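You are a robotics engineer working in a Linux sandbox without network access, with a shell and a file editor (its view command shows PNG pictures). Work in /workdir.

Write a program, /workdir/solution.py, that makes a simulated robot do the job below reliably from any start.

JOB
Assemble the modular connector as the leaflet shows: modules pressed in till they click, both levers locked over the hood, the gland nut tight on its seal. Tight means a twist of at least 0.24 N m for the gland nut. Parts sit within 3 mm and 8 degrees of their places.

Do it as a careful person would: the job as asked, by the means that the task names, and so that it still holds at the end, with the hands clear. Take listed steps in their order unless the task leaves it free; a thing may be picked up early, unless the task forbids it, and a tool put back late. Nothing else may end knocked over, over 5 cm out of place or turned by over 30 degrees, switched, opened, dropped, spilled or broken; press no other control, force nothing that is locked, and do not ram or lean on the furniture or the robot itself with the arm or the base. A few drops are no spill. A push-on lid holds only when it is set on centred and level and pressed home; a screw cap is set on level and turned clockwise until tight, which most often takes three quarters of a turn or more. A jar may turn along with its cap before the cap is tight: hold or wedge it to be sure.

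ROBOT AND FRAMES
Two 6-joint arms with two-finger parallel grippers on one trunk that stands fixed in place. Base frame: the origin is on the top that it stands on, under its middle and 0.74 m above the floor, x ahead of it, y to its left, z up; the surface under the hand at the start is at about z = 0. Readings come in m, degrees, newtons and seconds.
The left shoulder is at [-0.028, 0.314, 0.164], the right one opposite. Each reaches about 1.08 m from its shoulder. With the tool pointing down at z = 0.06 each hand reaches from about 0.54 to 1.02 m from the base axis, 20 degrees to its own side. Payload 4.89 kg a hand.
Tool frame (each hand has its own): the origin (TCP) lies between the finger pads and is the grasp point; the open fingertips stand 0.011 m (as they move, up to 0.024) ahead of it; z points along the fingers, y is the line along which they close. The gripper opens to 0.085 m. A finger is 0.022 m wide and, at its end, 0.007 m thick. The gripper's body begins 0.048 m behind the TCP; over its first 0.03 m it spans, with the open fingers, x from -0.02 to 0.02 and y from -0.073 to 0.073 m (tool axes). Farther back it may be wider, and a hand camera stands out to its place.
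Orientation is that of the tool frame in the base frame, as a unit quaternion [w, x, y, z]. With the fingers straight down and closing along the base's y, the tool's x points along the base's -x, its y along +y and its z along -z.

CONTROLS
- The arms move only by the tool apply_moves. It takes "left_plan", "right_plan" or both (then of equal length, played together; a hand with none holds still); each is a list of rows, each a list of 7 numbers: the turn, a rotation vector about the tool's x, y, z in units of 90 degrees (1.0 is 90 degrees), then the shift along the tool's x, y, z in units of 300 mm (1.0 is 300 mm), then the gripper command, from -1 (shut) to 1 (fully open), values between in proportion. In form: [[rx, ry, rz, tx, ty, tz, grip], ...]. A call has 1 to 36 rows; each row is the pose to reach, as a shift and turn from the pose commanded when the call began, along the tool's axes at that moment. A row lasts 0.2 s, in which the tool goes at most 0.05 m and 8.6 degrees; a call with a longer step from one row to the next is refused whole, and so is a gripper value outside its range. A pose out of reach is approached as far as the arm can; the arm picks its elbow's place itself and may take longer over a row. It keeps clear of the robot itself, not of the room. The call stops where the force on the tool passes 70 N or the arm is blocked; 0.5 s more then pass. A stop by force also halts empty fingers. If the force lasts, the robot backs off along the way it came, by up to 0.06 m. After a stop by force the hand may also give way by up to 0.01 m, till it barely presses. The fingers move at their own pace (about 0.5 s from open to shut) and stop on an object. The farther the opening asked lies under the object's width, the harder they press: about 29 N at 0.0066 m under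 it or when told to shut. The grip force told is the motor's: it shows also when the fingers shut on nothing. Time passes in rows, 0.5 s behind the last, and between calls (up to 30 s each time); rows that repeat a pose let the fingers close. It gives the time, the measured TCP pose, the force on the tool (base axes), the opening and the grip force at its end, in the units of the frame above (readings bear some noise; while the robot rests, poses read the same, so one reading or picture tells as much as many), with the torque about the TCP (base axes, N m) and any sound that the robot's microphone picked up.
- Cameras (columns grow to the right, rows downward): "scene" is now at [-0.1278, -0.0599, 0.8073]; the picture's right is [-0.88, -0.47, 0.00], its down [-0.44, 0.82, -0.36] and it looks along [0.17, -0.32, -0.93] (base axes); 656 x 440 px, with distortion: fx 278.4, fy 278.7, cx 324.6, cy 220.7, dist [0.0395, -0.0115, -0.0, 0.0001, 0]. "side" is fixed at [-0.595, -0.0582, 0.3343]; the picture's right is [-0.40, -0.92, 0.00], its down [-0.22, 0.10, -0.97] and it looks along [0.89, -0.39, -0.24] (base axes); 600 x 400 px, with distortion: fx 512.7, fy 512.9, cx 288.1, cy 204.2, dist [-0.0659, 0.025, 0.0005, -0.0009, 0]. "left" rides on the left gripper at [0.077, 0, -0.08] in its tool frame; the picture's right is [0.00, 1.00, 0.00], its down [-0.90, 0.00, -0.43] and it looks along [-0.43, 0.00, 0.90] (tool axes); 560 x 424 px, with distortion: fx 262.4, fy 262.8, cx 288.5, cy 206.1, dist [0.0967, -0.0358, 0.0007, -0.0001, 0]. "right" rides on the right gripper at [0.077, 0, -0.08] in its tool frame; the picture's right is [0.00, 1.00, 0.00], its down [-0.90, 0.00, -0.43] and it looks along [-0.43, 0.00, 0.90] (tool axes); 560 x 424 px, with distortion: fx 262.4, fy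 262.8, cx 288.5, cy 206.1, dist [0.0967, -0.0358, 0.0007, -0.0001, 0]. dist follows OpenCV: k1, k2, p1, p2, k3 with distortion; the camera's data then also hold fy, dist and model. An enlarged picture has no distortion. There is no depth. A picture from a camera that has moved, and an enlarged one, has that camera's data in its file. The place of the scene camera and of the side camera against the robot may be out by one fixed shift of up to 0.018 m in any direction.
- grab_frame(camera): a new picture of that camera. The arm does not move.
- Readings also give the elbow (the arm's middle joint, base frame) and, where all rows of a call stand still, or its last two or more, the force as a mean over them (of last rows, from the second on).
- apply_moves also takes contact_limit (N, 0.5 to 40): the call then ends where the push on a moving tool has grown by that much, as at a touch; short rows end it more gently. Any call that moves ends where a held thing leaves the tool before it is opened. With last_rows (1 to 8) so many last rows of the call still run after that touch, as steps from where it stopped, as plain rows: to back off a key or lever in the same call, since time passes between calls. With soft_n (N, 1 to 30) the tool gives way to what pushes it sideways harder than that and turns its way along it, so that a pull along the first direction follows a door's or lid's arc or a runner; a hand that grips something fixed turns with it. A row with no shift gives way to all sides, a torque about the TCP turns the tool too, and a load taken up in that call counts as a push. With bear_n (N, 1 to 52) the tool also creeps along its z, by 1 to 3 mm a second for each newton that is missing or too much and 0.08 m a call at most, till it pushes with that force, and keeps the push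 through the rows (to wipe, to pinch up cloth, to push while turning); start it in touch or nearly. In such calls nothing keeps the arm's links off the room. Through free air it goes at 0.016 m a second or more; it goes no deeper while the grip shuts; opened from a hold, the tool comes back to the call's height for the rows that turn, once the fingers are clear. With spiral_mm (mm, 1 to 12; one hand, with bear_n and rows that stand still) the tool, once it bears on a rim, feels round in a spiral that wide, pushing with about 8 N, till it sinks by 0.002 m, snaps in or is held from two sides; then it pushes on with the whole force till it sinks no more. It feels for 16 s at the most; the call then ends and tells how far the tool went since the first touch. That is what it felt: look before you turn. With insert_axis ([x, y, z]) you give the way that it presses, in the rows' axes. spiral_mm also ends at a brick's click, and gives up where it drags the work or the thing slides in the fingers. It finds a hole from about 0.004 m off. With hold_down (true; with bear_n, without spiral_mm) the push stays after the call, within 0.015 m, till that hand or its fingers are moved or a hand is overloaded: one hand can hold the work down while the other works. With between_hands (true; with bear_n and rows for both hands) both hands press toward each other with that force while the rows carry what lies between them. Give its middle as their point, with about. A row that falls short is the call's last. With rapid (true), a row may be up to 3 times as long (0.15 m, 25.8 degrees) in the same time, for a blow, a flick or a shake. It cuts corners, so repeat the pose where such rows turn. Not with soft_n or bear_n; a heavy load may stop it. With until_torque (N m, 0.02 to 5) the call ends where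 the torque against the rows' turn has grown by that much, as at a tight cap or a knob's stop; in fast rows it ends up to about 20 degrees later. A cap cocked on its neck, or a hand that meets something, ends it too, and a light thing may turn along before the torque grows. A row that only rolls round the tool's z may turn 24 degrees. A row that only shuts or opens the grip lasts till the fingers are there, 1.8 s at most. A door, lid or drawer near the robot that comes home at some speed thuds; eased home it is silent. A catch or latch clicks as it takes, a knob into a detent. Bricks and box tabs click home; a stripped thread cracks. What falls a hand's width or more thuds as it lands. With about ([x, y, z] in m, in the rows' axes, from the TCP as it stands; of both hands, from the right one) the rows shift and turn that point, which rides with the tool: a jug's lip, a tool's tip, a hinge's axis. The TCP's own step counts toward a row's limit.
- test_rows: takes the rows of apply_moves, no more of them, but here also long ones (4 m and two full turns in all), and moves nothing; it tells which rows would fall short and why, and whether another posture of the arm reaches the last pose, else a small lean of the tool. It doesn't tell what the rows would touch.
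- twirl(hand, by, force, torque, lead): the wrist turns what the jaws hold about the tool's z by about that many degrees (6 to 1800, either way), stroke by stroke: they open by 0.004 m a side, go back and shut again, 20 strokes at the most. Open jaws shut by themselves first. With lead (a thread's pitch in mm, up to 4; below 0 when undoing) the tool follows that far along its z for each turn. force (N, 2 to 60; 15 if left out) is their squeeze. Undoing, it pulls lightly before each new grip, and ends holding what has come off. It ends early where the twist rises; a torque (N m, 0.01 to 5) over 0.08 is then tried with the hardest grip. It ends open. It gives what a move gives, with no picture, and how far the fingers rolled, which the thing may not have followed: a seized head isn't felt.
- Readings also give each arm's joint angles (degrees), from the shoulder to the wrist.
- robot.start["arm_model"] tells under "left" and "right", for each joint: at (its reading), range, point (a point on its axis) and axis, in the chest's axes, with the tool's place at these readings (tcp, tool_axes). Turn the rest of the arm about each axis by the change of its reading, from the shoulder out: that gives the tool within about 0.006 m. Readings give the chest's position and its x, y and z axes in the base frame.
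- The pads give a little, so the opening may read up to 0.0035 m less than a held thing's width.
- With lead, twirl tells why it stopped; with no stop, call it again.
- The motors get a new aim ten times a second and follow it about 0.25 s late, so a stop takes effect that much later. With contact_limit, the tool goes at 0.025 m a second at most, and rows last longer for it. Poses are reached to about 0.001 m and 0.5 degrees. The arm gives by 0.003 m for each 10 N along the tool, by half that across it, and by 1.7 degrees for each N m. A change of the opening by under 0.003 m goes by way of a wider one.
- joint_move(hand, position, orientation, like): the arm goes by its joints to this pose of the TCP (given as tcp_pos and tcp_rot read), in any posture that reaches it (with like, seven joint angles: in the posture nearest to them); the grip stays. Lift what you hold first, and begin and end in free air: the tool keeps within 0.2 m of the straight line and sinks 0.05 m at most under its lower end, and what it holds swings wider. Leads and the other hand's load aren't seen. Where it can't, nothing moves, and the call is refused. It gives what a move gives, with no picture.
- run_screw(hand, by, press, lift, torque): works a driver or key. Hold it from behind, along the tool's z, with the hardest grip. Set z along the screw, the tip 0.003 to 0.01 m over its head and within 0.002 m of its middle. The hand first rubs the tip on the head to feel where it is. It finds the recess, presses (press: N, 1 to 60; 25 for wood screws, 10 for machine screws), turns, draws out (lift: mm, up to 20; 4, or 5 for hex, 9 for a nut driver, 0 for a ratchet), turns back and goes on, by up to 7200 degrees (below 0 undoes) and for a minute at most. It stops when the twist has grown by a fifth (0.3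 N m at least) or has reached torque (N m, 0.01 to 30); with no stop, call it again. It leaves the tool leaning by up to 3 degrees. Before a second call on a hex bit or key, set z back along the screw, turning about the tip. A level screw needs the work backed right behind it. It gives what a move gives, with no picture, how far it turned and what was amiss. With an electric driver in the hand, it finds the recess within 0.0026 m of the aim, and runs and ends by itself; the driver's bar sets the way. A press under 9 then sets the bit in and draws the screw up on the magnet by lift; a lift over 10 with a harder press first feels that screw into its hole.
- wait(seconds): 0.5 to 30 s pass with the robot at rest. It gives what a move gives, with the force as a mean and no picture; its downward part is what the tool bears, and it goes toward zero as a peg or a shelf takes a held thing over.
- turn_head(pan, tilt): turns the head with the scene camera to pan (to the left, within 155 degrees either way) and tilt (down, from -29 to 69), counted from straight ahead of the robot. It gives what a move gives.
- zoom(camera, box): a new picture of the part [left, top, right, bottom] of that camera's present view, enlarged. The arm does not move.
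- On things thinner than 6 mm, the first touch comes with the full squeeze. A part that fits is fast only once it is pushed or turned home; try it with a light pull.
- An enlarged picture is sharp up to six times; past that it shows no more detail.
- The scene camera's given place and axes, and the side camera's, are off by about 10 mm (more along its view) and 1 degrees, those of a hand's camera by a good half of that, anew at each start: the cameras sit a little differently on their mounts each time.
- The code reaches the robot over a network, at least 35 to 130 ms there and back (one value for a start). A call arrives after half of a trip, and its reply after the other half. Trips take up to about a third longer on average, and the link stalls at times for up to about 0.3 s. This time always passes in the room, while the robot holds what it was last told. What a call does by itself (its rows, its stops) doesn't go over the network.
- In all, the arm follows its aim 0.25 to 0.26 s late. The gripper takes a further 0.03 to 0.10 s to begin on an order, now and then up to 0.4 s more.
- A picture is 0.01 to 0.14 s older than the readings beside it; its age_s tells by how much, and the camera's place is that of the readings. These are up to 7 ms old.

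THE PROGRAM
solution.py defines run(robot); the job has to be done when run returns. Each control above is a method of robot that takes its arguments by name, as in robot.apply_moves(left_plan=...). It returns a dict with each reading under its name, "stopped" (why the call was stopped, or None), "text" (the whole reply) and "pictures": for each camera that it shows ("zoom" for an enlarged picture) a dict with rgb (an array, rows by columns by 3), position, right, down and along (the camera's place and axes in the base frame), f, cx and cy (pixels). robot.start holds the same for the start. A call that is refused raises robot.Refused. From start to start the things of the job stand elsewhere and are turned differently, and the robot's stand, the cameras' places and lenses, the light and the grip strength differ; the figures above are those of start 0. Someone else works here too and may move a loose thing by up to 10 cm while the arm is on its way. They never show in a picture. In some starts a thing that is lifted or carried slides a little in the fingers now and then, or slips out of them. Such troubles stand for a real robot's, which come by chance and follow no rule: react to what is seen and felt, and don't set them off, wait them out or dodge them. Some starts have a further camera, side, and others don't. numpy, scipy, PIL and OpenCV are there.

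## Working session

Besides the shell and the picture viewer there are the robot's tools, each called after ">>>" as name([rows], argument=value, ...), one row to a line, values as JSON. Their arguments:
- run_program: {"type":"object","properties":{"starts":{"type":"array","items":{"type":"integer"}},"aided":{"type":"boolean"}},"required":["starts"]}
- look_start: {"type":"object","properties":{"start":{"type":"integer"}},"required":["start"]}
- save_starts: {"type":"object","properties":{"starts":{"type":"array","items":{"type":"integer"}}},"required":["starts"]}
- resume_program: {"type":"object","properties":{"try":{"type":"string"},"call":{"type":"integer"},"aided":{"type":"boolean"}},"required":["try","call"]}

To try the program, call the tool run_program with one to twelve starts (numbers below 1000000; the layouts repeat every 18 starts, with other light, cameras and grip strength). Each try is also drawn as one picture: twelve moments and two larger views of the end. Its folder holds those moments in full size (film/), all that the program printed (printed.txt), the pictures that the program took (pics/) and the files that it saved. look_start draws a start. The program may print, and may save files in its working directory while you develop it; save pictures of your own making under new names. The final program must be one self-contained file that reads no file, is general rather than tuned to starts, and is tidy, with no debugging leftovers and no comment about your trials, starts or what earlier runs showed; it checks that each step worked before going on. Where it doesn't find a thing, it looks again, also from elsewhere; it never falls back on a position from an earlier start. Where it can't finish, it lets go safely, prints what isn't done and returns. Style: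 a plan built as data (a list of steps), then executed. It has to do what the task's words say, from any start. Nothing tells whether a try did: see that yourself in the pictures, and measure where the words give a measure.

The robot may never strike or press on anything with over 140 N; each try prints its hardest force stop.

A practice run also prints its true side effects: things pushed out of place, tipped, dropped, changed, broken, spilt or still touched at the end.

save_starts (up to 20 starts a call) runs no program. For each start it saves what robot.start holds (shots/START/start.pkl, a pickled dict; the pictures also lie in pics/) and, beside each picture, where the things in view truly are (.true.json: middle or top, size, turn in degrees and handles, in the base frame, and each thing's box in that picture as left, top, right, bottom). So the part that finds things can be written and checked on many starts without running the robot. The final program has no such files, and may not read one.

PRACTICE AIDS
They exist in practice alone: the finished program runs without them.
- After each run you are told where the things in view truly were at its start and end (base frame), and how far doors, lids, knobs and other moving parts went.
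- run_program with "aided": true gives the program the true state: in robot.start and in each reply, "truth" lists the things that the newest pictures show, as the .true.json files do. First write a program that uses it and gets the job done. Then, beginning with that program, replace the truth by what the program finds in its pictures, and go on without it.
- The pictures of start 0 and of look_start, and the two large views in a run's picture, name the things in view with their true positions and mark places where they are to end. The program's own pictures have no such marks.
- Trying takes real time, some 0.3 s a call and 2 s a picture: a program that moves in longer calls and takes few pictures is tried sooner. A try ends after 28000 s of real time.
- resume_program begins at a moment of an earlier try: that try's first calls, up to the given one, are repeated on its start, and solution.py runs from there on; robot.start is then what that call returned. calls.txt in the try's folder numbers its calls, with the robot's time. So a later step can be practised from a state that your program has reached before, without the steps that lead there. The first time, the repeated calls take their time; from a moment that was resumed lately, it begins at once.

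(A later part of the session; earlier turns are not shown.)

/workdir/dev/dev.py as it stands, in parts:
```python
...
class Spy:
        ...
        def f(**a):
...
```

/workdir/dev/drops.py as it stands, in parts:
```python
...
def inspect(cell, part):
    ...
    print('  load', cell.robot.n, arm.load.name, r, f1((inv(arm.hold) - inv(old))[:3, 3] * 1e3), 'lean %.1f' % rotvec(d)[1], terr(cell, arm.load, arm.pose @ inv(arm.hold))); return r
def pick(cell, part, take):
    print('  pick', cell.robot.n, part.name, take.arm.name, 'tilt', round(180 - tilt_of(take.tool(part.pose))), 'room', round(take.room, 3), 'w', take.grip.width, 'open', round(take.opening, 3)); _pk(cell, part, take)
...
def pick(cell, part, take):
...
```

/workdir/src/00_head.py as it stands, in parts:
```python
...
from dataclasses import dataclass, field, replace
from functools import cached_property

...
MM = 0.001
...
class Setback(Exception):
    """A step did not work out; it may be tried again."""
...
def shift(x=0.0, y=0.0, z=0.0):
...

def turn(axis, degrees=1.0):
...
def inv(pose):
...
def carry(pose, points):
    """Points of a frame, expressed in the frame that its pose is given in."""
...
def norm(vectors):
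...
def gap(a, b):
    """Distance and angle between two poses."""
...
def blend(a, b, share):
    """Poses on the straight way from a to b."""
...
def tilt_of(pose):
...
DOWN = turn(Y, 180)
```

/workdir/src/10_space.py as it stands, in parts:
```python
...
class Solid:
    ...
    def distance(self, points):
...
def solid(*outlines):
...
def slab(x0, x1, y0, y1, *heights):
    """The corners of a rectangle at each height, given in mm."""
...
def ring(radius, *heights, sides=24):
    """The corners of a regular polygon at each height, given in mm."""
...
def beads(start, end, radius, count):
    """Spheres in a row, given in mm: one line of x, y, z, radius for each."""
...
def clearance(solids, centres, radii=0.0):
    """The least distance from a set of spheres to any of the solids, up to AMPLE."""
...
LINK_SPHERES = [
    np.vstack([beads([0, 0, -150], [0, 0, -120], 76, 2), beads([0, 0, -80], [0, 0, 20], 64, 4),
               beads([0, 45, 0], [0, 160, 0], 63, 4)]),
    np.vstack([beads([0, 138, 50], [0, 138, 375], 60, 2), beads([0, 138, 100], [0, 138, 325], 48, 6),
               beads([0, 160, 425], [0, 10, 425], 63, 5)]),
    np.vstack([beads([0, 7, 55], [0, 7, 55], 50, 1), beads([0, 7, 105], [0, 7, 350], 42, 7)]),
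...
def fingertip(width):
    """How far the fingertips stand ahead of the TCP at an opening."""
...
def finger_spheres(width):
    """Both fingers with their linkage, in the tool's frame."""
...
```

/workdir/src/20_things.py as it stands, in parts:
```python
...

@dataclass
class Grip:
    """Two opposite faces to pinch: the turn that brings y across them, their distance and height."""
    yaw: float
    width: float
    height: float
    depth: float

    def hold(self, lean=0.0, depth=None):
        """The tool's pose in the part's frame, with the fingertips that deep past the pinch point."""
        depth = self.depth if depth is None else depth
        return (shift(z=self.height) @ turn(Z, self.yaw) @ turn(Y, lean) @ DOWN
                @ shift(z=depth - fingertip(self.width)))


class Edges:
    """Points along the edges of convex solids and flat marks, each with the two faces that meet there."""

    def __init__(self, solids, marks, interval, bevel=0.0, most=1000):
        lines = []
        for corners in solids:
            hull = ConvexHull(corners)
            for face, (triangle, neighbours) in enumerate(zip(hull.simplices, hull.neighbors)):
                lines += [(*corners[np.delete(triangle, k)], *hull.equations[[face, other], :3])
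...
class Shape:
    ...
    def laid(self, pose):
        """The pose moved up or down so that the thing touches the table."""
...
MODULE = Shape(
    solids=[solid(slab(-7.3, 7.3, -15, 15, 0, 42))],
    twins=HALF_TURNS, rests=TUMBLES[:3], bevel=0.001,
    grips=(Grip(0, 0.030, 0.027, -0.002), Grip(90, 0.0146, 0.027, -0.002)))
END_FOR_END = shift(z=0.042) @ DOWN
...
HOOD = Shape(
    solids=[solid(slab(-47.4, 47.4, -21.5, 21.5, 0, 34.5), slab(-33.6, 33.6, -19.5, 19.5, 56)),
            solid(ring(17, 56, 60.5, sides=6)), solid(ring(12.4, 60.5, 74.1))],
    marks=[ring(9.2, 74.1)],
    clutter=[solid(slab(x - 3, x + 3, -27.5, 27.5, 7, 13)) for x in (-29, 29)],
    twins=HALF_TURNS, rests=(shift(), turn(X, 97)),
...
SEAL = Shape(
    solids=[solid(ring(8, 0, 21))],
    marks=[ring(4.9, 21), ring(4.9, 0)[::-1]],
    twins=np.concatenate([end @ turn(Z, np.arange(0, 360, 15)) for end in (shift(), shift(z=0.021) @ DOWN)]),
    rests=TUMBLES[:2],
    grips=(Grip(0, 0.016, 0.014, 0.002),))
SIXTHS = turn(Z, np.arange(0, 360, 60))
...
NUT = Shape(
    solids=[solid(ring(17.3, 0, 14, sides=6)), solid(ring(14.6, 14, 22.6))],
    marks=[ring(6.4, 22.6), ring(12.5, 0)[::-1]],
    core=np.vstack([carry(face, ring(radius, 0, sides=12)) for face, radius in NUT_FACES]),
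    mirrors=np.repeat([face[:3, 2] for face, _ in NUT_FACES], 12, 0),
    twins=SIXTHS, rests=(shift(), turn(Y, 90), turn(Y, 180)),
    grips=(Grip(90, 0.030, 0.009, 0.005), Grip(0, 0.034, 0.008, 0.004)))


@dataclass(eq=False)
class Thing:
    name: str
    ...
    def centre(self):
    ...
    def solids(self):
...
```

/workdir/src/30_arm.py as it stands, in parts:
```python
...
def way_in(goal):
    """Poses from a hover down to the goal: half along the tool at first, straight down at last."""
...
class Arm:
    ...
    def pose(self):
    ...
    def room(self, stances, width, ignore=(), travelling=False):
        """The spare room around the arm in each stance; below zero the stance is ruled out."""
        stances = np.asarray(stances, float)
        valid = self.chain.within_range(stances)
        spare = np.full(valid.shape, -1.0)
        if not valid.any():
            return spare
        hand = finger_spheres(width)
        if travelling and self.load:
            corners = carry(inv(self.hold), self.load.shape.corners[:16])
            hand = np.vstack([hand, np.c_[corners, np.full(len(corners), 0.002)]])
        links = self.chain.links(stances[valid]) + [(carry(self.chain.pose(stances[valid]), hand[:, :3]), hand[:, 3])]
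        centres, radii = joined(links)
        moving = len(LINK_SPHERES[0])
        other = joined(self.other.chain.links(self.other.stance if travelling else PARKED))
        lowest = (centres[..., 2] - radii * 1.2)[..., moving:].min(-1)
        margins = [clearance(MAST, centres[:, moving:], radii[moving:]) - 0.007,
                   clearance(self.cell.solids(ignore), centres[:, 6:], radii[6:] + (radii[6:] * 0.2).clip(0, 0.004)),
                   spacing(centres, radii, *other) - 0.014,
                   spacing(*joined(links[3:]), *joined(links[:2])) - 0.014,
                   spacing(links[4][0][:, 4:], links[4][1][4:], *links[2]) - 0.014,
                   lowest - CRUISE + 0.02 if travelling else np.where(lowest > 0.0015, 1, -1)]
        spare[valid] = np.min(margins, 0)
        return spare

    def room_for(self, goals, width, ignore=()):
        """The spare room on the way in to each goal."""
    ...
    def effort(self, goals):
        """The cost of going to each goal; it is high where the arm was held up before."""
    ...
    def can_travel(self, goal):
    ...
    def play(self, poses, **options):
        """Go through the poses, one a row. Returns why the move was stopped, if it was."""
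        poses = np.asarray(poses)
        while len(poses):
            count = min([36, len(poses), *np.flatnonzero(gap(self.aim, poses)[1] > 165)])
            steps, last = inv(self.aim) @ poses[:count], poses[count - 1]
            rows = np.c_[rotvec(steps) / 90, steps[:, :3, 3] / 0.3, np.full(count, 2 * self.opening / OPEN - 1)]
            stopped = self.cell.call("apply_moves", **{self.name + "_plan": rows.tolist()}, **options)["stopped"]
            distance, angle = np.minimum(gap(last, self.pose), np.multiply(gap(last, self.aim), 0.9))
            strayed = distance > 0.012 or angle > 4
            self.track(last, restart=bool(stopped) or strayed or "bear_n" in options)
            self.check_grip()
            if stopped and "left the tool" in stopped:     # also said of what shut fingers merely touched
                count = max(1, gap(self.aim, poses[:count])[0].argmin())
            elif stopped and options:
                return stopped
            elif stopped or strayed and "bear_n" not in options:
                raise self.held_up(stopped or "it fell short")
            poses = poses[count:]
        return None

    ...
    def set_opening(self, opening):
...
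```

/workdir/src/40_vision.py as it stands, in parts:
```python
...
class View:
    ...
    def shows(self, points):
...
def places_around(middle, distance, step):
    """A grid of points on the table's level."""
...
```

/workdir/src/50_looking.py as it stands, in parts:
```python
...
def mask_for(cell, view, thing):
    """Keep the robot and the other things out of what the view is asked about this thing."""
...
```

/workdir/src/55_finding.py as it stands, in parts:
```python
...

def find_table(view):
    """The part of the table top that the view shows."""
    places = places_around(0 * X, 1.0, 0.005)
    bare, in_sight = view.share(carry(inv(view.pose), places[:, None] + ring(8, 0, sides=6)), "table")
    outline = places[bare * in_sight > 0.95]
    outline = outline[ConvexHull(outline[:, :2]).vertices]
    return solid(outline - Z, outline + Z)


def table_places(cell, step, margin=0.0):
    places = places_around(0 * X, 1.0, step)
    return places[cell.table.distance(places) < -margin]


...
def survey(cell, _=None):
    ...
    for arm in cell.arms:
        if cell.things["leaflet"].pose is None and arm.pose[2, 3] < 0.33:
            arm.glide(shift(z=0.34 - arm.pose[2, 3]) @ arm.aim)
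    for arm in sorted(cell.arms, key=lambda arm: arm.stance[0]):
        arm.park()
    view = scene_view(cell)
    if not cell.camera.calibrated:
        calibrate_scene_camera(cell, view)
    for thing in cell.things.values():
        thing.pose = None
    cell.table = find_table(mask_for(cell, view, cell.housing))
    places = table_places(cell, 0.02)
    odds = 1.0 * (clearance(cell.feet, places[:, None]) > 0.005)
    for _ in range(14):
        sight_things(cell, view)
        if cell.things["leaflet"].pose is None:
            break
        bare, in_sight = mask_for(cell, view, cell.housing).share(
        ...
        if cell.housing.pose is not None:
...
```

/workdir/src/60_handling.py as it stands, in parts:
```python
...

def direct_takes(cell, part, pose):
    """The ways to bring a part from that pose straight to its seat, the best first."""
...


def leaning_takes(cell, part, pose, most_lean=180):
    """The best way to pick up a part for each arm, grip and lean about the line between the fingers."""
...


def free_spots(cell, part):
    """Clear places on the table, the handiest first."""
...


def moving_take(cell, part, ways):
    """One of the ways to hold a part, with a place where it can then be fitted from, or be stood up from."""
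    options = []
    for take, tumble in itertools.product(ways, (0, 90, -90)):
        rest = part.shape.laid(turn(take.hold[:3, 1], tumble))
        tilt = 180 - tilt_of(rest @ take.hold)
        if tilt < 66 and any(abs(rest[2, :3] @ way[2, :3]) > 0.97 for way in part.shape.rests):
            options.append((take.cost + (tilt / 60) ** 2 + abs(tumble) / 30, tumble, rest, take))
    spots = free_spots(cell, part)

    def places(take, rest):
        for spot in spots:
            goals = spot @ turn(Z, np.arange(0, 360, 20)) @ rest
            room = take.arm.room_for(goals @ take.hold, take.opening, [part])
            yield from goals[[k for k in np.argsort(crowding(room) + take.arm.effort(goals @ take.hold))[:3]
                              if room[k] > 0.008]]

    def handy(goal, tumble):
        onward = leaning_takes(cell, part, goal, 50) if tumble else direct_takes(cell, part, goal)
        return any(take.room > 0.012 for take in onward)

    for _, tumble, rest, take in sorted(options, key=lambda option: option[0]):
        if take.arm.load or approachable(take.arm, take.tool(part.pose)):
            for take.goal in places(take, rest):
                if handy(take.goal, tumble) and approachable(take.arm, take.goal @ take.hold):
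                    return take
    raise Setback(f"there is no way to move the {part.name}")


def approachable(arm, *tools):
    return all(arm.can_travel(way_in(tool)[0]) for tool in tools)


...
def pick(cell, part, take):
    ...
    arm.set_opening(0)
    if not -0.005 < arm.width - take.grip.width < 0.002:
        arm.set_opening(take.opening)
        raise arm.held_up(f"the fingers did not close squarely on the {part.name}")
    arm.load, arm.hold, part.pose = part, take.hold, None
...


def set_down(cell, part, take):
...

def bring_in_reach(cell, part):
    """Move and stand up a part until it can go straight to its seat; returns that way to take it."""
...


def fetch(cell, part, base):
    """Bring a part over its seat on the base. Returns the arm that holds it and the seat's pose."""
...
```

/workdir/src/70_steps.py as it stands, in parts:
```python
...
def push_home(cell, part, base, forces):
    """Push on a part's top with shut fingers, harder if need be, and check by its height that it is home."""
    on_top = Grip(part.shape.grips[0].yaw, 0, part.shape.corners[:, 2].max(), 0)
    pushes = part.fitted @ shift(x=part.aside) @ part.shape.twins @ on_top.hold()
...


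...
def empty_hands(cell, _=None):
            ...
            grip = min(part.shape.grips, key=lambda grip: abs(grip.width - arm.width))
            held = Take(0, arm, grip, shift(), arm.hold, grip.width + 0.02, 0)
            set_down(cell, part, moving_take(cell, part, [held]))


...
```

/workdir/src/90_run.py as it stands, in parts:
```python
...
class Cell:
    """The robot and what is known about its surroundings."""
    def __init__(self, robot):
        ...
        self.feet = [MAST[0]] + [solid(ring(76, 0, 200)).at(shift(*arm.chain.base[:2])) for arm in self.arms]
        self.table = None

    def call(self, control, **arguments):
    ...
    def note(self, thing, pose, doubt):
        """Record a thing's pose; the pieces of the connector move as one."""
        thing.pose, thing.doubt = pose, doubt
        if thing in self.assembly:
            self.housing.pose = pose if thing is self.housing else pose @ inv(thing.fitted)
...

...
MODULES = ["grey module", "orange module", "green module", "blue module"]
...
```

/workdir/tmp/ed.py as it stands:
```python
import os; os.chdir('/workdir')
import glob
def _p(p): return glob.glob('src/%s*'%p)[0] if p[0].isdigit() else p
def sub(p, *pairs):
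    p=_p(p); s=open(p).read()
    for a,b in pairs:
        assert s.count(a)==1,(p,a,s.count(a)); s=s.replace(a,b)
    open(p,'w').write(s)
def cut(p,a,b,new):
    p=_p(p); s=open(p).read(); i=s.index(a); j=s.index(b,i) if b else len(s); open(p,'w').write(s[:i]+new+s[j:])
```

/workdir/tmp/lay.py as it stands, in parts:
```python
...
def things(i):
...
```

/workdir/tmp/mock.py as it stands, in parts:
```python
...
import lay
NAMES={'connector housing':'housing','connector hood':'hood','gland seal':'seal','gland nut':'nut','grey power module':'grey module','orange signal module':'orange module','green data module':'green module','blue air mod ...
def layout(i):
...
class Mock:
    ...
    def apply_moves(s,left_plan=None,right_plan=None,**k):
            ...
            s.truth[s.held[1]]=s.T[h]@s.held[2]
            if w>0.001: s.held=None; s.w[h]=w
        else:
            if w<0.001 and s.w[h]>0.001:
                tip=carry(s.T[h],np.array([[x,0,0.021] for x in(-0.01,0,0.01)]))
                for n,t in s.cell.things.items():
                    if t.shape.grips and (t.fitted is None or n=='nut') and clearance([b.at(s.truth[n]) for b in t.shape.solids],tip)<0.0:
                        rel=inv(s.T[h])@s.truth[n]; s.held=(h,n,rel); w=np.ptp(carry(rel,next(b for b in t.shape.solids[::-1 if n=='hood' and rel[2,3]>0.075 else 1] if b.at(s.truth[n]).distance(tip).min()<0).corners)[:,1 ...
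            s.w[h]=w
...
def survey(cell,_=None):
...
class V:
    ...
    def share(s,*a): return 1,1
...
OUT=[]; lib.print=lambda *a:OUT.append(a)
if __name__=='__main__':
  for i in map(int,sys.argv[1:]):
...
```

```bash
cd /workdir/tmp; cat > e1.py <<'EOF'
from ed import *
sub('00',("from functools import cached_property","from functools import cache, cached_property"))
cut('20','@dataclass\nclass Grip','class Edges','''@dataclass
class Grip:
    """Two opposite faces to pinch: the turns that bring y across them, their distance and height."""
    yaw: float
    width: float
    height: float
    depth: float = 0.0
    roll: float = 0.0

    @property
    def frame(self):
        return shift(z=self.height) @ turn(Z, self.yaw) @ turn(X, self.roll)

    def hold(self, lean=0.0, depth=None):
        """The tool's pose in the part's frame, with the fingertips that deep past the pinch point."""
        depth = self.depth if depth is None else depth
        return self.frame @ turn(Y, lean) @ DOWN @ shift(z=depth - fingertip(self.width))


''')
sub('20',("@dataclass\nclass Shape","@dataclass(eq=False)\nclass Shape"),
 ("Grip(90, 0.0146, 0.027, -0.002)))","Grip(90, 0.0146, 0.027, -0.002), Grip(0, 0.042, 0.021, roll=90)))"),
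 ("grips=(Grip(0, 0.016, 0.014, 0.002),))","grips=(Grip(0, 0.016, 0.014, 0.002), Grip(0, 0.021, 0.0105, roll=90)))"),
 ("Grip(0, 0.034, 0.008, 0.004)))","Grip(0, 0.034, 0.008, 0.004), Grip(0, 0.0226, 0.0113, roll=90)))"))
cut('60','@dataclass\nclass Take','def direct_takes','''STEEPEST = 66     # how far from straight down the tool may point to take or leave a part


@dataclass
class Take:
    """One way to pick up a part."""
    cost: float
    arm: Arm
    grip: Grip
    twin: np.ndarray
    hold: np.ndarray
    opening: float
    room: float
    goal: np.ndarray = None     # where the part goes: its seat, or its pose on the table

    def tool(self, part_pose):
        return part_pose @ self.twin @ self.hold


def crowding(room):
    return np.clip(1 - room / 0.025, 0, 1)


def slant_of(tools):
    return 180 - tilt_of(tools)


def over_the_table(tools, width):
    """Whether the tool points well down, closes about level, and keeps the pinching fingers off the table."""
    tips = carry(tools, slab(-11, 11, -7 - 500 * width, 7 + 500 * width, fingertip(width) / MM))
    askew = abs(tools[..., 2, 1])
    return (slant_of(tools) < STEEPEST) & (askew < askew.min() + 0.15) & (tips[..., 2].min(-1) > 0.0025)


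def takes(arm, part, pose, grip, holds, flaws=(0,)):
    """The ways in which the arm can get these holds of a part at that pose."""
    twins = part.shape.twins
    tools = (pose @ twins)[:, None] @ holds
    pairs = np.argwhere(over_the_table(tools, grip.width))
    tools = tools[tuple(pairs.T)]
    found = []
    for margin, cost in ((0.024, 0), (0.011, 0.6)) if len(pairs) else ():
        room = arm.room_for(tools, grip.width + margin, [part])
        costs = cost + crowding(room) + (slant_of(tools) / 60) ** 2 + arm.effort(tools)
        found += [Take(costs[k] + flaws[j], arm, grip, twins[i], holds[j], grip.width + margin, room[k])
                  for k, (i, j) in enumerate(pairs) if room[k] > 0]
    return found


''')
cut('60','def leaning_takes','def free_spots','''def rest_for(shape, hold):
    """The most upright way to rest in which a hold can leave a part, if there is one."""
    for poses in (rest @ shape.twins for rest in shape.rests):
        slants = slant_of(poses @ hold) + 180 * (abs((poses @ hold)[:, 2, 1]) > 0.2)
        if slants.min() < STEEPEST:
            return shape.laid(poses[slants.argmin()])
    return None


@cache
def sound_holds(shape):
    """For each grip, and each lean about the line between the fingers: the holds that bite well, and their flaws."""
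    sheet = np.array([(x, 0, z) for x in range(-30, 31) for z in range(-30, 31)]) * MM
    offsets = shift(*np.array([(x, 0, z) for x in range(-9, 10, 3) for z in range(-6, 13, 2)]).T * MM)
    found = []
    for rank, grip in enumerate(shape.grips):
        under, over = (carry(grip.frame, sheet + (grip.width / 2 + y * MM) * Y) for y in (-0.3, 0.6))
        face = under[(clearance(shape.solids, under[:, None]) < 0) & (clearance(shape.solids, over[:, None]) > 0)]
        tip = np.array([0, grip.width / 2, fingertip(grip.width), 0])
        hand = np.vstack([LINK_SPHERES[4] + [0, 0, 0, 0.005], finger_spheres(grip.width + 0.011),
                          *[beads([-12.5, 1, z], [12.5, 1, z], 0, 9) + tip for z in range(1, -30, -3)]])
        for lean in range(-180, 180, 10):
            if (rest := rest_for(shape, grip.hold(lean))) is None:
                continue
            holds = grip.hold(lean) @ offsets
            x, _, z = np.moveaxis(carry(inv(holds), face) - tip[:3], -1, 0)
            bite = np.array([norm(face[pad].std(0)) if pad.any() else 0 for pad in (abs(x) < 0.009) & (z < -0.002)])
            flaws = 0.3 * rank + 400 * (0.0055 - bite).clip(0) + 20 * norm(offsets[:, :3, 3])
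            sound = ((bite > 0.0018) & over_the_table(rest @ holds, grip.width)
                     & (clearance(shape.solids + shape.clutter, carry(holds, hand[:, :3]), hand[:, 3]) > 0))
            if order := [k for k in np.argsort(flaws) if sound[k]]:
                found.append((grip, holds[order], flaws[order]))
    return found


def leaning_takes(cell, part, pose, upright_only=False):
    """The best way to pick up a part for each arm, grip and lean."""
    for grip, holds, flaws in sound_holds(part.shape):
        usable = np.flatnonzero(over_the_table((pose @ part.shape.twins)[:, None] @ holds, grip.width).any(0))
        if len(usable) and not (upright_only and slant_of(holds[0]) > 55):
            few = usable[np.unique(np.geomspace(1, len(usable), 6).round().astype(int) - 1)]
            for arm in cell.arms:
                yield from sorted(takes(arm, part, pose, grip, holds[few], flaws[few]), key=lambda take: take.cost)[:1]


''')
cut('60','def moving_take','def pick','''def moving_take(cell, part, ways):
    """One of the ways to hold a part, with a place where it can then be fitted from, or be stood up from."""
    spots = free_spots(cell, part)

    def cost(take):
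        rest = rest_for(part.shape, take.hold)
        return np.inf if rest is None else take.cost + (slant_of(rest @ take.hold) / 60) ** 2 + tilt_of(rest) / 20

    def places(take):
        for spot in spots:
            goals = spot @ turn(Z, np.arange(0, 360, 20)) @ rest_for(part.shape, take.hold)
            room = take.arm.room_for(goals @ take.hold, take.opening, [part])
            yield from goals[[k for k in np.argsort(crowding(room) + take.arm.effort(goals @ take.hold))[:3]
                              if room[k] > 0.008]]

    def handy(goal):
        onward = leaning_takes(cell, part, goal, True) if tilt_of(goal) > 30 else direct_takes(cell, part, goal)
        return any(take.room > 0.012 for take in onward)

    for take in sorted(ways, key=cost):
        if cost(take) < np.inf and (take.arm.load or approachable(take.arm, take.tool(part.pose))):
            for take.goal in places(take):
                if handy(take.goal) and approachable(take.arm, take.goal @ take.hold):
                    return take
    return None


def approachable(arm, *tools):
    return all(arm.can_travel(way_in(tool)[0]) for tool in tools)


''')
cut('60','def bring_in_reach','def fetch','''def locate(cell, part):
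    if part.pose is not None:
        inspect(cell, part)
    if part.pose is None:
        raise Setback(f"the {part.name} is not where it was")


def move(cell, part):
    """Put a part in a better place, or else take away a loose neighbour that is in the way of the fingers."""
    loose = [thing for thing in cell.things.values()
             if thing.shape.grips and thing.pose is not None and thing.fitted is None
             and norm(thing.centre - part.centre) < thing.shape.radius + part.shape.radius + 0.035]
    for thing in sorted(loose, key=lambda thing: norm(thing.centre - part.centre)):
        if thing is not part:
            locate(cell, thing)
        if take := moving_take(cell, thing, leaning_takes(cell, thing, thing.pose)):
            pick(cell, thing, take)
            set_down(cell, thing, take)
            return
    raise Setback(f"there is no way to move the {part.name}")


def bring_in_reach(cell, part):
    """Move and stand up a part until it can go straight to its seat; returns that way to take it."""
    for _ in range(6):
        locate(cell, part)
        for take in direct_takes(cell, part, part.pose)[:12]:
            if approachable(take.arm, take.tool(part.pose), cell.housing.pose @ take.goal @ take.hold):
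                return take
        move(cell, part)
    raise Setback(f"the {part.name} could not be brought within reach")


''')
sub('60',('''    if not -0.005 < arm.width - take.grip.width < 0.002:
        arm.set_opening(take.opening)
''','''    if arm.width > take.grip.width + 0.002:
        arm.play([arm.aim] * 3)
    if not -0.005 < arm.width - take.grip.width < 0.002:
        arm.set_opening(take.opening)
'''))
sub('70',('''            held = Take(0, arm, grip, shift(), arm.hold, grip.width + 0.02, 0)
            set_down(cell, part, moving_take(cell, part, [held]))
''','''            take = moving_take(cell, part, [Take(0, arm, grip, shift(), arm.hold, grip.width + 0.02, 0)])
            if not take:
                raise Setback(f"there is no place to leave the {part.name}")
            set_down(cell, part, take)
'''),("part.shape.corners[:, 2].max(), 0)","part.shape.corners[:, 2].max())"))
sub('30',('''        while len(poses):
            count =''','''        while len(poses):
            while np.greater(gap(self.aim, poses[0]), (0.048, 8.4)).any():
                poses = np.concatenate([blend(self.aim, poses[0], [0.5]), poses])
            count ='''),
('''        spare[valid] = np.min(margins, 0)
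''','''        if travelling and self.load:     # a part is carried over the table, well inside its edge
            margins.append(-0.08 * self.cell.table.distance(centres[:, -1]))
        spare[valid] = np.min(margins, 0)
'''))
sub('55',('''    for thing in cell.things.values():
        thing.pose = None
    cell.table = find_table(mask_for(cell, view, cell.housing))
    places = table_places(cell, 0.02)
    odds = 1.0 * (clearance(cell.feet, places[:, None]) > 0.005)
    for _ in range(14):
        sight_things''','''    for thing in cell.things.values():
        thing.pose = None
    find_table(cell, view)
    places = table_places(cell, 0.02, margin=-0.1)
    odds = np.where(cell.table.distance(places) < 0, 1, 0.2 * ~view.shows(carry(inv(view.pose), places)))
    odds *= clearance(cell.feet, places[:, None]) > 0.005
    for _ in range(14):
        find_table(cell, view)
        sight_things'''))
cut('55','def find_table','def table_places','''def find_table(cell, view):
    """Widen the known table top by what the view shows of it."""
    places = places_around(0 * X, 1.15, 0.006)
    bare, in_sight = mask_for(cell, view, cell.housing).share(
        carry(inv(view.pose), places[:, None] + ring(8, 0, sides=6)), "table")
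    outline = np.vstack([places[bare * in_sight > 0.95], cell.table.corners * (X + Y)])
    outline = outline[ConvexHull(outline[:, :2]).vertices]
    cell.table = solid(outline - Z, outline + Z)


''')
sub('55',("places = places_around(0 * X, 1.0, step)","places = places_around(0 * X, 1.15, step)"))
sub('90',("        self.table = None\n","        self.table = solid(ring(48, -1000, 1000))\n"),
("        thing.pose, thing.doubt = pose, doubt\n","        thing.pose, thing.doubt, thing.whereabouts = pose, doubt, pose[:3, 3]\n"))
EOF
python3 e1.py; cd /workdir/tmp; cat > h1.py <<'EOF'
from lib import *
import time
for n,s in dict(mod=MODULE,hood=HOOD,seal=SEAL,nut=NUT).items():
    t=time.time(); H=sound_holds(s); print(n,'%.1fs'%(time.time()-t))
    for g in s.grips:
        print('  ',g.width,' '.join('%.0f/%.0f:%d(%.1f)'%(slant_of(inv(g.frame)@h[0]),tilt_of(rest_for(s,h[0])),len(h),f[0]) for gg,h,f in H if gg is g and (inv(g.frame)@h[0])[0,2]<1e-6))
EOF
python3 h1.py
```

```text
mod 0.6s
   0.03 0/0:70(0.0) 10/0:70(0.0) 20/0:70(0.0) 30/0:69(0.1) 40/0:67(0.1) 50/0:64(0.0) 60/0:64(0.1) 70/90:25(0.1) 80/90:30(0.1) 90/90:35(0.1) 100/90:30(0.1) 110/90:27(0.1) 120/90:22(0.3) 130/90:17(0.6) 140/90:14(0.5) 150/90:14(0.3)
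   0.0146 0/0:70(0.3) 10/0:70(0.3) 20/0:70(0.3) 30/0:70(0.3) 40/0:70(0.3) 50/0:70(0.3) 60/0:70(0.3) 70/90:64(0.3) 80/90:68(0.3) 90/90:70(0.3) 100/90:68(0.3) 110/90:64(0.3) 120/90:59(0.3) 130/90:54(0.3) 140/90:49(0.3) 150/90:44(0.3)
   0.042 180/90:70(0.6) 0/90:70(0.6) 10/90:62(0.6) 20/90:58(0.6) 30/90:12(0.9) 40/90:12(1.3) 50/90:14(1.1) 60/90:18(0.9) 70/90:25(0.6) 80/90:30(0.6) 90/90:35(0.6) 100/90:30(0.6) 110/90:25(0.6) 120/90:18(0.9) 130/90:14(1.1) 140/90:12(1.3) 150/90:12(0.9) 160/90:58(0.6) 170/90:62(0.6)
hood 0.2s
   0.043 0/0:70(0.0) 10/0:70(0.0) 20/0:70(0.0) 30/0:70(0.0) 40/0:69(0.0) 50/0:69(0.0) 60/0:70(0.0)
   0.0246 0/0:24(1.2) 10/0:19(1.4) 20/0:12(1.5) 30/0:12(1.6) 40/0:7(1.7) 50/0:3(1.7) 60/0:3(1.6) 70/97:4(1.6) 80/97:6(1.6) 90/97:8(1.6) 100/97:8(1.7)
seal 0.3s
   0.016 180/180:35(0.4) 0/0:35(0.6) 10/0:30(0.6) 20/0:24(0.7) 30/0:21(0.8) 40/0:18(0.7) 50/0:18(0.7) 60/0:19(0.8) 70/90:2(1.3) 80/90:8(0.2) 90/90:13(0.3) 100/90:11(0.3) 110/90:3(1.2) 120/180:6(0.8) 130/180:6(0.8) 140/180:11(0.8) 150/180:15(0.7) 160/180:18(0.7) 170/180:24(0.6)
   0.021 180/90:33(0.6) 0/90:31(0.7) 10/90:31(0.7) 20/90:31(0.7) 30/90:33(0.6) 40/90:31(0.6) 50/90:31(0.6) 60/90:33(0.6) 70/90:31(0.7) 80/90:31(0.7) 90/90:33(0.7) 100/90:31(0.7) 110/90:31(0.7) 120/90:33(0.6) 130/90:31(0.6) 140/90:31(0.6) 150/90:33(0.6) 160/90:31(0.7) 170/90:31(0.7)
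nut 0.5s
   0.03 180/180:49(0.0) 0/0:28(0.0) 10/0:24(0.1) 20/0:16(0.4) 30/0:11(0.6) 40/0:9(0.7) 50/0:8(0.8) 60/0:10(0.6) 120/180:26(0.1) 130/180:24(0.1) 140/180:25(0.0) 150/180:30(0.0) 160/180:34(0.0) 170/180:39(0.0)
   0.034 180/180:47(1.0) 0/0:10(1.5) 10/0:7(1.6) 20/0:4(1.7) 30/0:1(1.9) 40/0:2(1.9) 50/0:2(1.8) 60/0:2(1.8) 70/90:27(1.0) 80/90:29(1.0) 90/90:36(1.0) 100/90:28(1.0) 110/90:23(1.0) 120/90:18(1.0) 130/90:15(1.0) 140/90:19(1.0) 150/90:21(1.1) 160/180:25(1.0) 170/180:31(1.0)
   0.0226 180/90:53(0.6) 0/90:53(0.6) 10/90:58(0.6) 20/90:62(0.6) 30/90:70(0.6) 40/90:62(0.6) 50/90:58(0.6) 60/90:53(0.6) 70/90:58(0.6) 80/90:62(0.6) 90/90:70(0.6) 100/90:62(0.6) 110/90:58(0.6) 120/90:53(0.6) 130/90:58(0.6) 140/90:62(0.6) 150/90:70(0.6) 160/90:62(0.6) 170/90:58(0.6)
```

```bash
cd /workdir/tmp; sed -i 's/tip=carry(s.T\[h\],np.array(\[\[x,0,0.021\] for x in(-0.01,0,0.01)\]))/tip=carry(s.T[h],np.array([[x,0,z] for x in(-0.01,0,0.01) for z in (0.021,0.012)]))/' mock.py; cat > fz.py <<'EOF'
from mock import *
import collections
def one(seed):
    d=np.random.default_rng(seed); i=int(d.integers(18)); T=layout(i); name=['green module','hood','seal','nut'][seed%4]
    m=Mock(i,T); c=Cell(m); survey(c); p=c.things[name]; sh=p.shape
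    order=MODULES+['hood','seal','nut']
    for n in order[:order.index(name)]:
        t=c.things[n]; t.fitted=t.seats[0]; T[n]=t.pose=c.housing.pose@t.fitted
    for t in c.things.values(): t.doubt=0.001 if t in c.assembly else 0.004
    rests=list(sh.rests)+([END_FOR_END] if sh is MODULE else []); k=int(d.integers(1,len(rests)))
    while True:
        xy=c.housing.centre[:2]+(p.centre[:2]-c.housing.centre[:2])*d.random()+d.normal(0,0.08,2)
        P=shift(*xy)@turn(Z,d.uniform(0,360))@sh.laid(rests[k]@shift(*-sh.centre))
        pts=carry(P,np.vstack([sh.corners,sh.edges.points,sh.centre])); cl=clearance(c.solids([p])+c.feet,pts)
        if cl>0 and c.table.distance(pts).max()<0: break
    T[name]=p.pose=P; t=time.time()
    try: bring_in_reach(c,p); r='ok'
    except Setback as e: r=str(e)
    near=min([(clearance(o.solids(),pts),o.name) for o in c.things.values() if o is not p]+[(clearance(c.feet,pts),'feet')])
    print(seed,i,name[:5],k,'%s %.0f'%(near[1][:5],near[0]*1e3),r,' '.join(m.picks),'%.0fs'%(time.time()-t),flush=True)
    return c,p
if __name__=='__main__':
    for s in map(int,sys.argv[1:]): one(s)
EOF
export OMP_NUM_THREADS=1; timeout 500 python3 fz.py $(seq 0 23) > f1.txt 2>&1 & timeout 500 python3 fz.py $(seq 24 47) > f2.txt 2>&1; wait; cat f1.txt f2.txt
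```

```text
0 15 green 2 housi 26 ok l:green@0 l:green@30 4s
1 8 hood 1 leafl 28 ok l:hood@7 l:hood@47 1s
2 15 seal 1 blue  50 ok l:seal@60 7s
3 14 nut 1 blue  50 the left arm was held up: the fingers did not close squarely on the nut l:nut@0 2s
4 13 green 3 housi 17 ok l:green@50 l:green@40 3s
5 12 hood 1 blue  50 ok l:hood@37 1s
6 8 seal 1 leafl 5 there is no way to move the seal  1s
7 17 nut 2 blue  50 the right arm was held up: the fingers did not close squarely on the nut r:nut@40 r:nut@10 7s
8 12 green 1 nut 4 ok r:green@30 1s
9 7 hood 1 housi 47 ok r:hood@37 1s
10 13 seal 1 leafl 44 the seal could not be brought within reach r:seal@30 r:seal@0 r:seal@0 r:seal@0 r:seal@0 r:seal@0 16s
11 2 nut 1 housi 16 the nut could not be brought within reach r:nut@40 r:nut@0 r:nut@0 r:nut@0 r:nut@0 r:nut@0 4s
12 11 green 1 feet 1 there is no way to move the green module  0s
13 16 hood 1 leafl 6 there is no way to move the hood  0s
14 2 seal 1 blue  50 ok l:seal@60 7s
15 16 nut 2 blue  50 the right arm was held up: the fingers did not close squarely on the nut r:nut@40 r:nut@10 5s
16 9 green 2 board 26 ok l:green@30 2s
17 13 hood 1 blue  50 the left arm has no free way l:hood@57 1s
18 16 seal 1 leafl 32 the seal could not be brought within reach r:seal@30 r:seal@0 r:seal@0 r:seal@0 r:seal@0 r:seal@0 40s
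19 10 nut 1 blue  50 the nut could not be brought within reach r:nut@30 r:nut@0 r:nut@0 r:nut@0 r:nut@0 r:nut@0 6s
20 16 green 1 board 6 ok r:green@30 3s
21 5 hood 1 housi 24 ok l:hood@37 2s
22 13 seal 1 housi 31 the seal could not be brought within reach r:seal@10 r:seal@0 r:seal@0 r:seal@0 r:seal@0 r:seal@0 11s
23 0 nut 2 blue  50 there is no way to move the nut  102s
24 6 green 1 leafl 16 ok l:green@0 l:green@60 3s
25 9 hood 1 leafl 4 ok r:hood@37 1s
26 15 seal 1 blue  50 ok l:seal@60 7s
27 0 nut 2 blue  50 the left arm was held up: the fingers did not close squarely on the nut l:nut@30 l:nut@10 18s
28 11 green 3 housi 23 ok l:green@60 l:green@40 3s
29 16 hood 1 leafl 19 ok l:hood@3 l:hood@47 1s
30 1 seal 1 housi 36 the seal could not be brought within reach r:seal@10 r:seal@0 r:seal@0 r:seal@0 r:seal@0 r:seal@0 34s
31 9 nut 2 leafl 7 there is no way to move the nut  41s
32 15 green 1 housi 22 ok r:green@10 r:green@30 10s
33 15 hood 1 blue  50 ok l:hood@37 2s
34 1 seal 1 nut 4 the seal could not be brought within reach r:seal@0 r:seal@0 r:seal@0 r:seal@0 r:seal@0 r:seal@0 43s
35 1 nut 1 housi 3 the right arm was held up: the fingers did not close squarely on the nut r:nut@20 1s
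36 6 green 1 blue  10 ok l:green@40 2s
37 2 hood 1 blue  50 ok l:hood@47 1s
38 4 seal 1 housi 0 there is no way to move the seal  1s
39 17 nut 2 blue  50 the left arm was held up: the fingers did not close squarely on the nut l:nut@50 l:nut@0 2s
40 10 green 3 blue  50 ok l:green@50 r:green@40 2s
41 11 hood 1 housi 16 ok l:hood@37 1s
42 1 seal 1 blue  50 the seal could not be brought within reach r:seal@10 r:seal@0 r:seal@0 r:seal@0 r:seal@0 r:seal@0 40s
43 9 nut 2 housi 18 there is no way to move the nut  5s
44 12 green 1 nut 46 ok l:green@30 1s
45 16 hood 1 board 10 ok l:hood@47 1s
46 9 seal 1 nut 36 the seal could not be brought within reach l:seal@15 l:seal@0 l:seal@0 l:seal@0 l:seal@0 l:seal@0 9s
47 1 nut 2 blue  50 the right arm was held up: the fingers did not close squarely on the nut r:nut@40 r:nut@10 3s
```

```bash
cd /workdir/tmp; python3 - <<'EOF'
s=open('mock.py').read()
s=s.replace("""            if w>0.001: s.held=None; s.w[h]=w""","""            if w>0.001:
                n=s.held[1]; L=s.cell.things[n].shape.laid(s.truth[n])
                if gap(L,s.truth[n])[0]<0.008: s.truth[n]=L
                s.held=None; s.w[h]=w""")
s=s.replace("w=np.ptp(carry(rel,next(b","w=np.ptp(carry(rel,t.shape.corners if n=='nut' else next(b")
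open('mock.py','w').write(s)
EOF
export OMP_NUM_THREADS=1; timeout 500 python3 fz.py 3 7 10 11 15 17 18 19 22 23 > f1.txt 2>&1 & timeout 500 python3 fz.py 27 30 31 34 35 39 42 43 46 47 > f2.txt 2>&1; wait; cat f1.txt f2.txt
```

```text
3 14 nut 1 blue  50 ok l:nut@0 l:nut@40 4s
7 17 nut 2 blue  50 ok r:nut@40 l:nut@40 7s
10 13 seal 1 leafl 44 the seal could not be brought within reach r:seal@30 r:seal@0 r:seal@0 r:seal@0 r:seal@0 r:seal@0 38s
11 2 nut 1 housi 16 ok r:nut@40 2s
15 16 nut 2 blue  50 the nut could not be brought within reach r:nut@40 r:nut@10 r:nut@10 r:nut@10 r:nut@10 r:nut@10 48s
17 13 hood 1 blue  50 the left arm has no free way l:hood@57 2s
18 16 seal 1 leafl 32 the seal could not be brought within reach r:seal@30 r:seal@0 r:seal@10 r:seal@10 r:seal@10 r:seal@10 42s
19 10 nut 1 blue  50 ok r:nut@30 2s
22 13 seal 1 housi 31 the seal could not be brought within reach r:seal@10 r:seal@10 r:seal@10 r:seal@10 r:seal@10 r:seal@10 22s
23 0 nut 2 blue  50 there is no way to move the nut  89s
27 0 nut 2 blue  50 the nut could not be brought within reach l:nut@30 l:nut@10 l:nut@10 l:nut@10 l:nut@10 l:nut@10 66s
30 1 seal 1 housi 36 ok r:seal@10 r:seal@60 5s
31 9 nut 2 leafl 7 there is no way to move the nut  36s
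34 1 seal 1 nut 4 ok r:seal@0 r:seal@60 9s
35 1 nut 1 housi 3 ok r:nut@20 r:nut@40 3s
39 17 nut 2 blue  50 ok l:nut@50 l:nut@30 2s
42 1 seal 1 blue  50 ok r:seal@10 r:seal@60 9s
43 9 nut 2 housi 18 there is no way to move the nut  4s
46 9 seal 1 nut 36 ok l:seal@15 l:seal@60 5s
47 1 nut 2 blue  50 ok r:nut@40 r:nut@30 8s
```

```bash
cd /workdir/tmp; cat > fz2.py <<'EOF'
from fz import *
import lib
_m=lib.move; N=[0]
def mv(c,p):
    N[0]+=1
    if N[0]>int(sys.argv[2]): raise Setback('stop')
    _m(c,p)
lib.move=mv
c,p=one(int(sys.argv[1])); np.set_printoptions(precision=3,suppress=True)
print(p.centre,'housing',c.housing.centre)
W=list(leaning_takes(c,p,p.pose))
for t in W:
    r=rest_for(p.shape,t.hold)
    if tilt_of(r)<30 or len(W)<8 or tilt_of(r)<tilt_of(p.pose)-30:
        n=[0,0,0]
        for spot in free_spots(c,p)[:4]:
            goals=spot@turn(Z,np.arange(0,360,20))@r; room=t.arm.room_for(goals@t.hold,t.opening,[p]); n[0]+=(room>0.008).sum()
            for g in goals[room>0.008][:2]:
                n[1]+=any(x.room>0.012 for x in (direct_takes(c,p,g) if tilt_of(g)<30 else leaning_takes(c,p,g,True))); n[2]+=approachable(t.arm,g@t.hold)
        print(t.arm.name,t.grip.width,'lean %.0f slant %.0f cost %.1f room %.3f'%(slant_of(t.hold),slant_of(t.tool(p.pose)),t.cost,t.room),approachable(t.arm,t.tool(p.pose)),n)
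print(min(t.cost for t in W))
EOF
export OMP_NUM_THREADS=1; python3 fz2.py 22 1 > f1.txt & python3 fz2.py 15 1 > f2.txt; wait; cat f1.txt f2.txt
```

```text
22 13 seal 1 housi 31 stop r:seal@10 3s
[0.07  0.199 0.008] housing [0.215 0.271 0.027]
left 0.016 lean 30 slant 60 cost 3.2 room 0.020 False [np.int64(10), 0, 0]
0.26759069850284145
15 16 nut 2 blue  50 stop r:nut@40 4s
[0.193 0.094 0.015] housing [0.101 0.204 0.027]
left 0.034 lean 60 slant 30 cost 2.5 room 0.023 False [np.int64(0), 0, 0]
left 0.034 lean 50 slant 40 cost 3.0 room 0.015 False [np.int64(0), 0, 0]
right 0.034 lean 50 slant 40 cost 2.8 room 0.015 True [np.int64(0), 0, 0]
left 0.034 lean 60 slant 30 cost 3.1 room 0.008 False [np.int64(1), 0, 0]
0.7188046726688977
```

```bash
cd /workdir/tmp; cat > e2.py <<'EOF'
from ed import *
sub('30',("lowest = (centres[..., 2] - radii * 1.2)[..., moving:].min(-1)","lowest = (centres[..., 2] - radii * np.where(radii > 0.01, 1.2, 1))[..., moving:].min(-1)"),
 ("np.where(lowest > 0.0015, 1, -1)","np.where(lowest > 0.001, 1, -1)"))
sub('60',('''    tips = carry(tools, slab(-11, 11, -7 - 500 * width, 7 + 500 * width, fingertip(width) / MM))
    askew = abs(tools[..., 2, 1])
    return (slant_of(tools) < STEEPEST) & (askew < askew.min() + 0.15) & (tips[..., 2].min(-1) > 0.0025)
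''','''    fingers, askew = finger_spheres(width), abs(tools[..., 2, 1])
    lowest = (carry(tools, fingers[:, :3])[..., 2] - fingers[:, 3]).min(-1)
    return (slant_of(tools) < STEEPEST) & (askew < askew.min() + 0.15) & (lowest > 0.002)
'''))
cut('60','def moving_take','def approachable','''def moving_take(cell, part, pose, ways):
    """One of the ways to take a part from that pose, with a place where it can then be fitted or stood up from."""
    def cost(take):
        rest = rest_for(part.shape, take.hold)
        return np.inf if rest is None else take.cost + (slant_of(rest @ take.hold) / 60) ** 2 + tilt_of(rest) / 20

    def places(take):
        for spot in free_spots(cell, part):
            goals = spot @ turn(Z, np.arange(0, 360, 20)) @ rest_for(part.shape, take.hold)
            room = take.arm.room_for(goals @ take.hold, take.opening, [part])
            yield from goals[[k for k in np.argsort(crowding(room) + take.arm.effort(goals @ take.hold))[:3]
                              if room[k] > 0.008]]

    def handy(goal):
        if tilt_of(goal) < 30:
            return any(take.room > 0.012 for take in direct_takes(cell, part, goal))
        return moving_take(cell, part, goal, [way for way in leaning_takes(cell, part, goal, True) if way.room > 0.012])

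    for take in sorted(ways, key=cost):
        if cost(take) < np.inf and (pose is None or approachable(take.arm, take.tool(pose))):
            for take.goal in places(take):
                if handy(take.goal) and approachable(take.arm, take.goal @ take.hold):
                    return take
    return None


''')
sub('60',("moving_take(cell, thing, leaning_takes","moving_take(cell, thing, thing.pose, leaning_takes"))
sub('70',("moving_take(cell, part, [Take","moving_take(cell, part, None, [Take"))
EOF
python3 e2.py; cd /workdir/tmp
export OMP_NUM_THREADS=1; timeout 550 python3 fz.py 10 15 17 18 22 23 $(seq 48 66) > f1.txt 2>&1 & timeout 550 python3 fz.py 27 31 43 $(seq 67 87) > f2.txt 2>&1; wait; cat f1.txt f2.txt | grep -v " ok [lr]:[a-z@0-9]* [0-9]*s"
```

```text
10 13 seal 1 leafl 44 ok r:seal@30 r:seal@60 20s
15 16 nut 2 blue  50 ok r:nut@40 r:nut@40 15s
17 13 hood 1 blue  50 the left arm has no free way l:hood@57 2s
18 16 seal 1 leafl 32 ok r:seal@20 r:seal@60 58s
22 13 seal 1 housi 31 ok r:seal@10 r:seal@60 16s
23 0 nut 2 blue  50 there is no way to move the nut  143s
50 14 seal 1 housi 35 ok l:seal@10 l:seal@60 4s
51 6 nut 2 housi 41 ok r:nut@50 l:nut@40 5s
54 5 seal 1 leafl 15 ok r:seal@10 r:seal@60 16s
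55 17 nut 2 blue  50 ok l:nut@50 l:nut@40 2s
56 6 green 3 blue  50 ok l:green@60 l:green@30 2s
57 1 hood 1 housi 26 ok l:hood@7 l:hood@37 1s
58 9 seal 1 nut 4 there is no way to move the seal  118s
59 14 nut 2 housi 14 ok r:nut@50 r:nut@40 4s
61 7 hood 1 blue  50 there is no way to move the hood  0s
62 8 seal 1 housi 11 ok l:seal@0 l:seal@60 4s
63 8 nut 2 blue  50 ok l:nut@50 l:nut@40 3s
64 9 green 3 board 27 ok l:green@30 l:green@40 5s
66 16 seal 1 feet 3 there is no way to move the seal  1s
27 0 nut 2 blue  50 there is no way to move the nut  53s
31 9 nut 2 leafl 7 there is no way to move the nut  36s
43 9 nut 2 housi 18 there is no way to move the nut  5s
67 14 nut 1 feet 28 ok r:nut@30 r:nut@40 5s
69 0 hood 1 blue  50 ok r:hood@7 r:hood@37 2s
70 11 seal 1 blue  50 ok r:seal@10 r:seal@60 18s
71 17 nut 1 housi 11 ok l:nut@20 l:nut@40 3s
72 17 green 3 hood 47 ok l:green@60 l:green@30 3s
74 3 seal 1 housi 21 there is no way to move the seal  1s
75 11 nut 1 housi 13 ok r:nut@10 r:nut@40 28s
76 10 green 3 blue  50 ok l:green@60 r:green@40 2s
77 1 hood 1 housi 28 ok l:hood@7 l:hood@37 1s
78 13 seal 1 leafl 14 ok r:seal@10 r:seal@60 23s
79 1 nut 2 feet 5 there is no way to move the nut  15s
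80 16 green 3 housi 7 ok l:hood@10 l:green@30 l:green@50 4s
83 13 nut 1 feet 47 ok r:nut@20 r:nut@40 24s
84 11 green 3 blue  50 ok l:green@60 l:green@30 5s
87 11 nut 2 housi 1 there is no way to move the nut  143s
```

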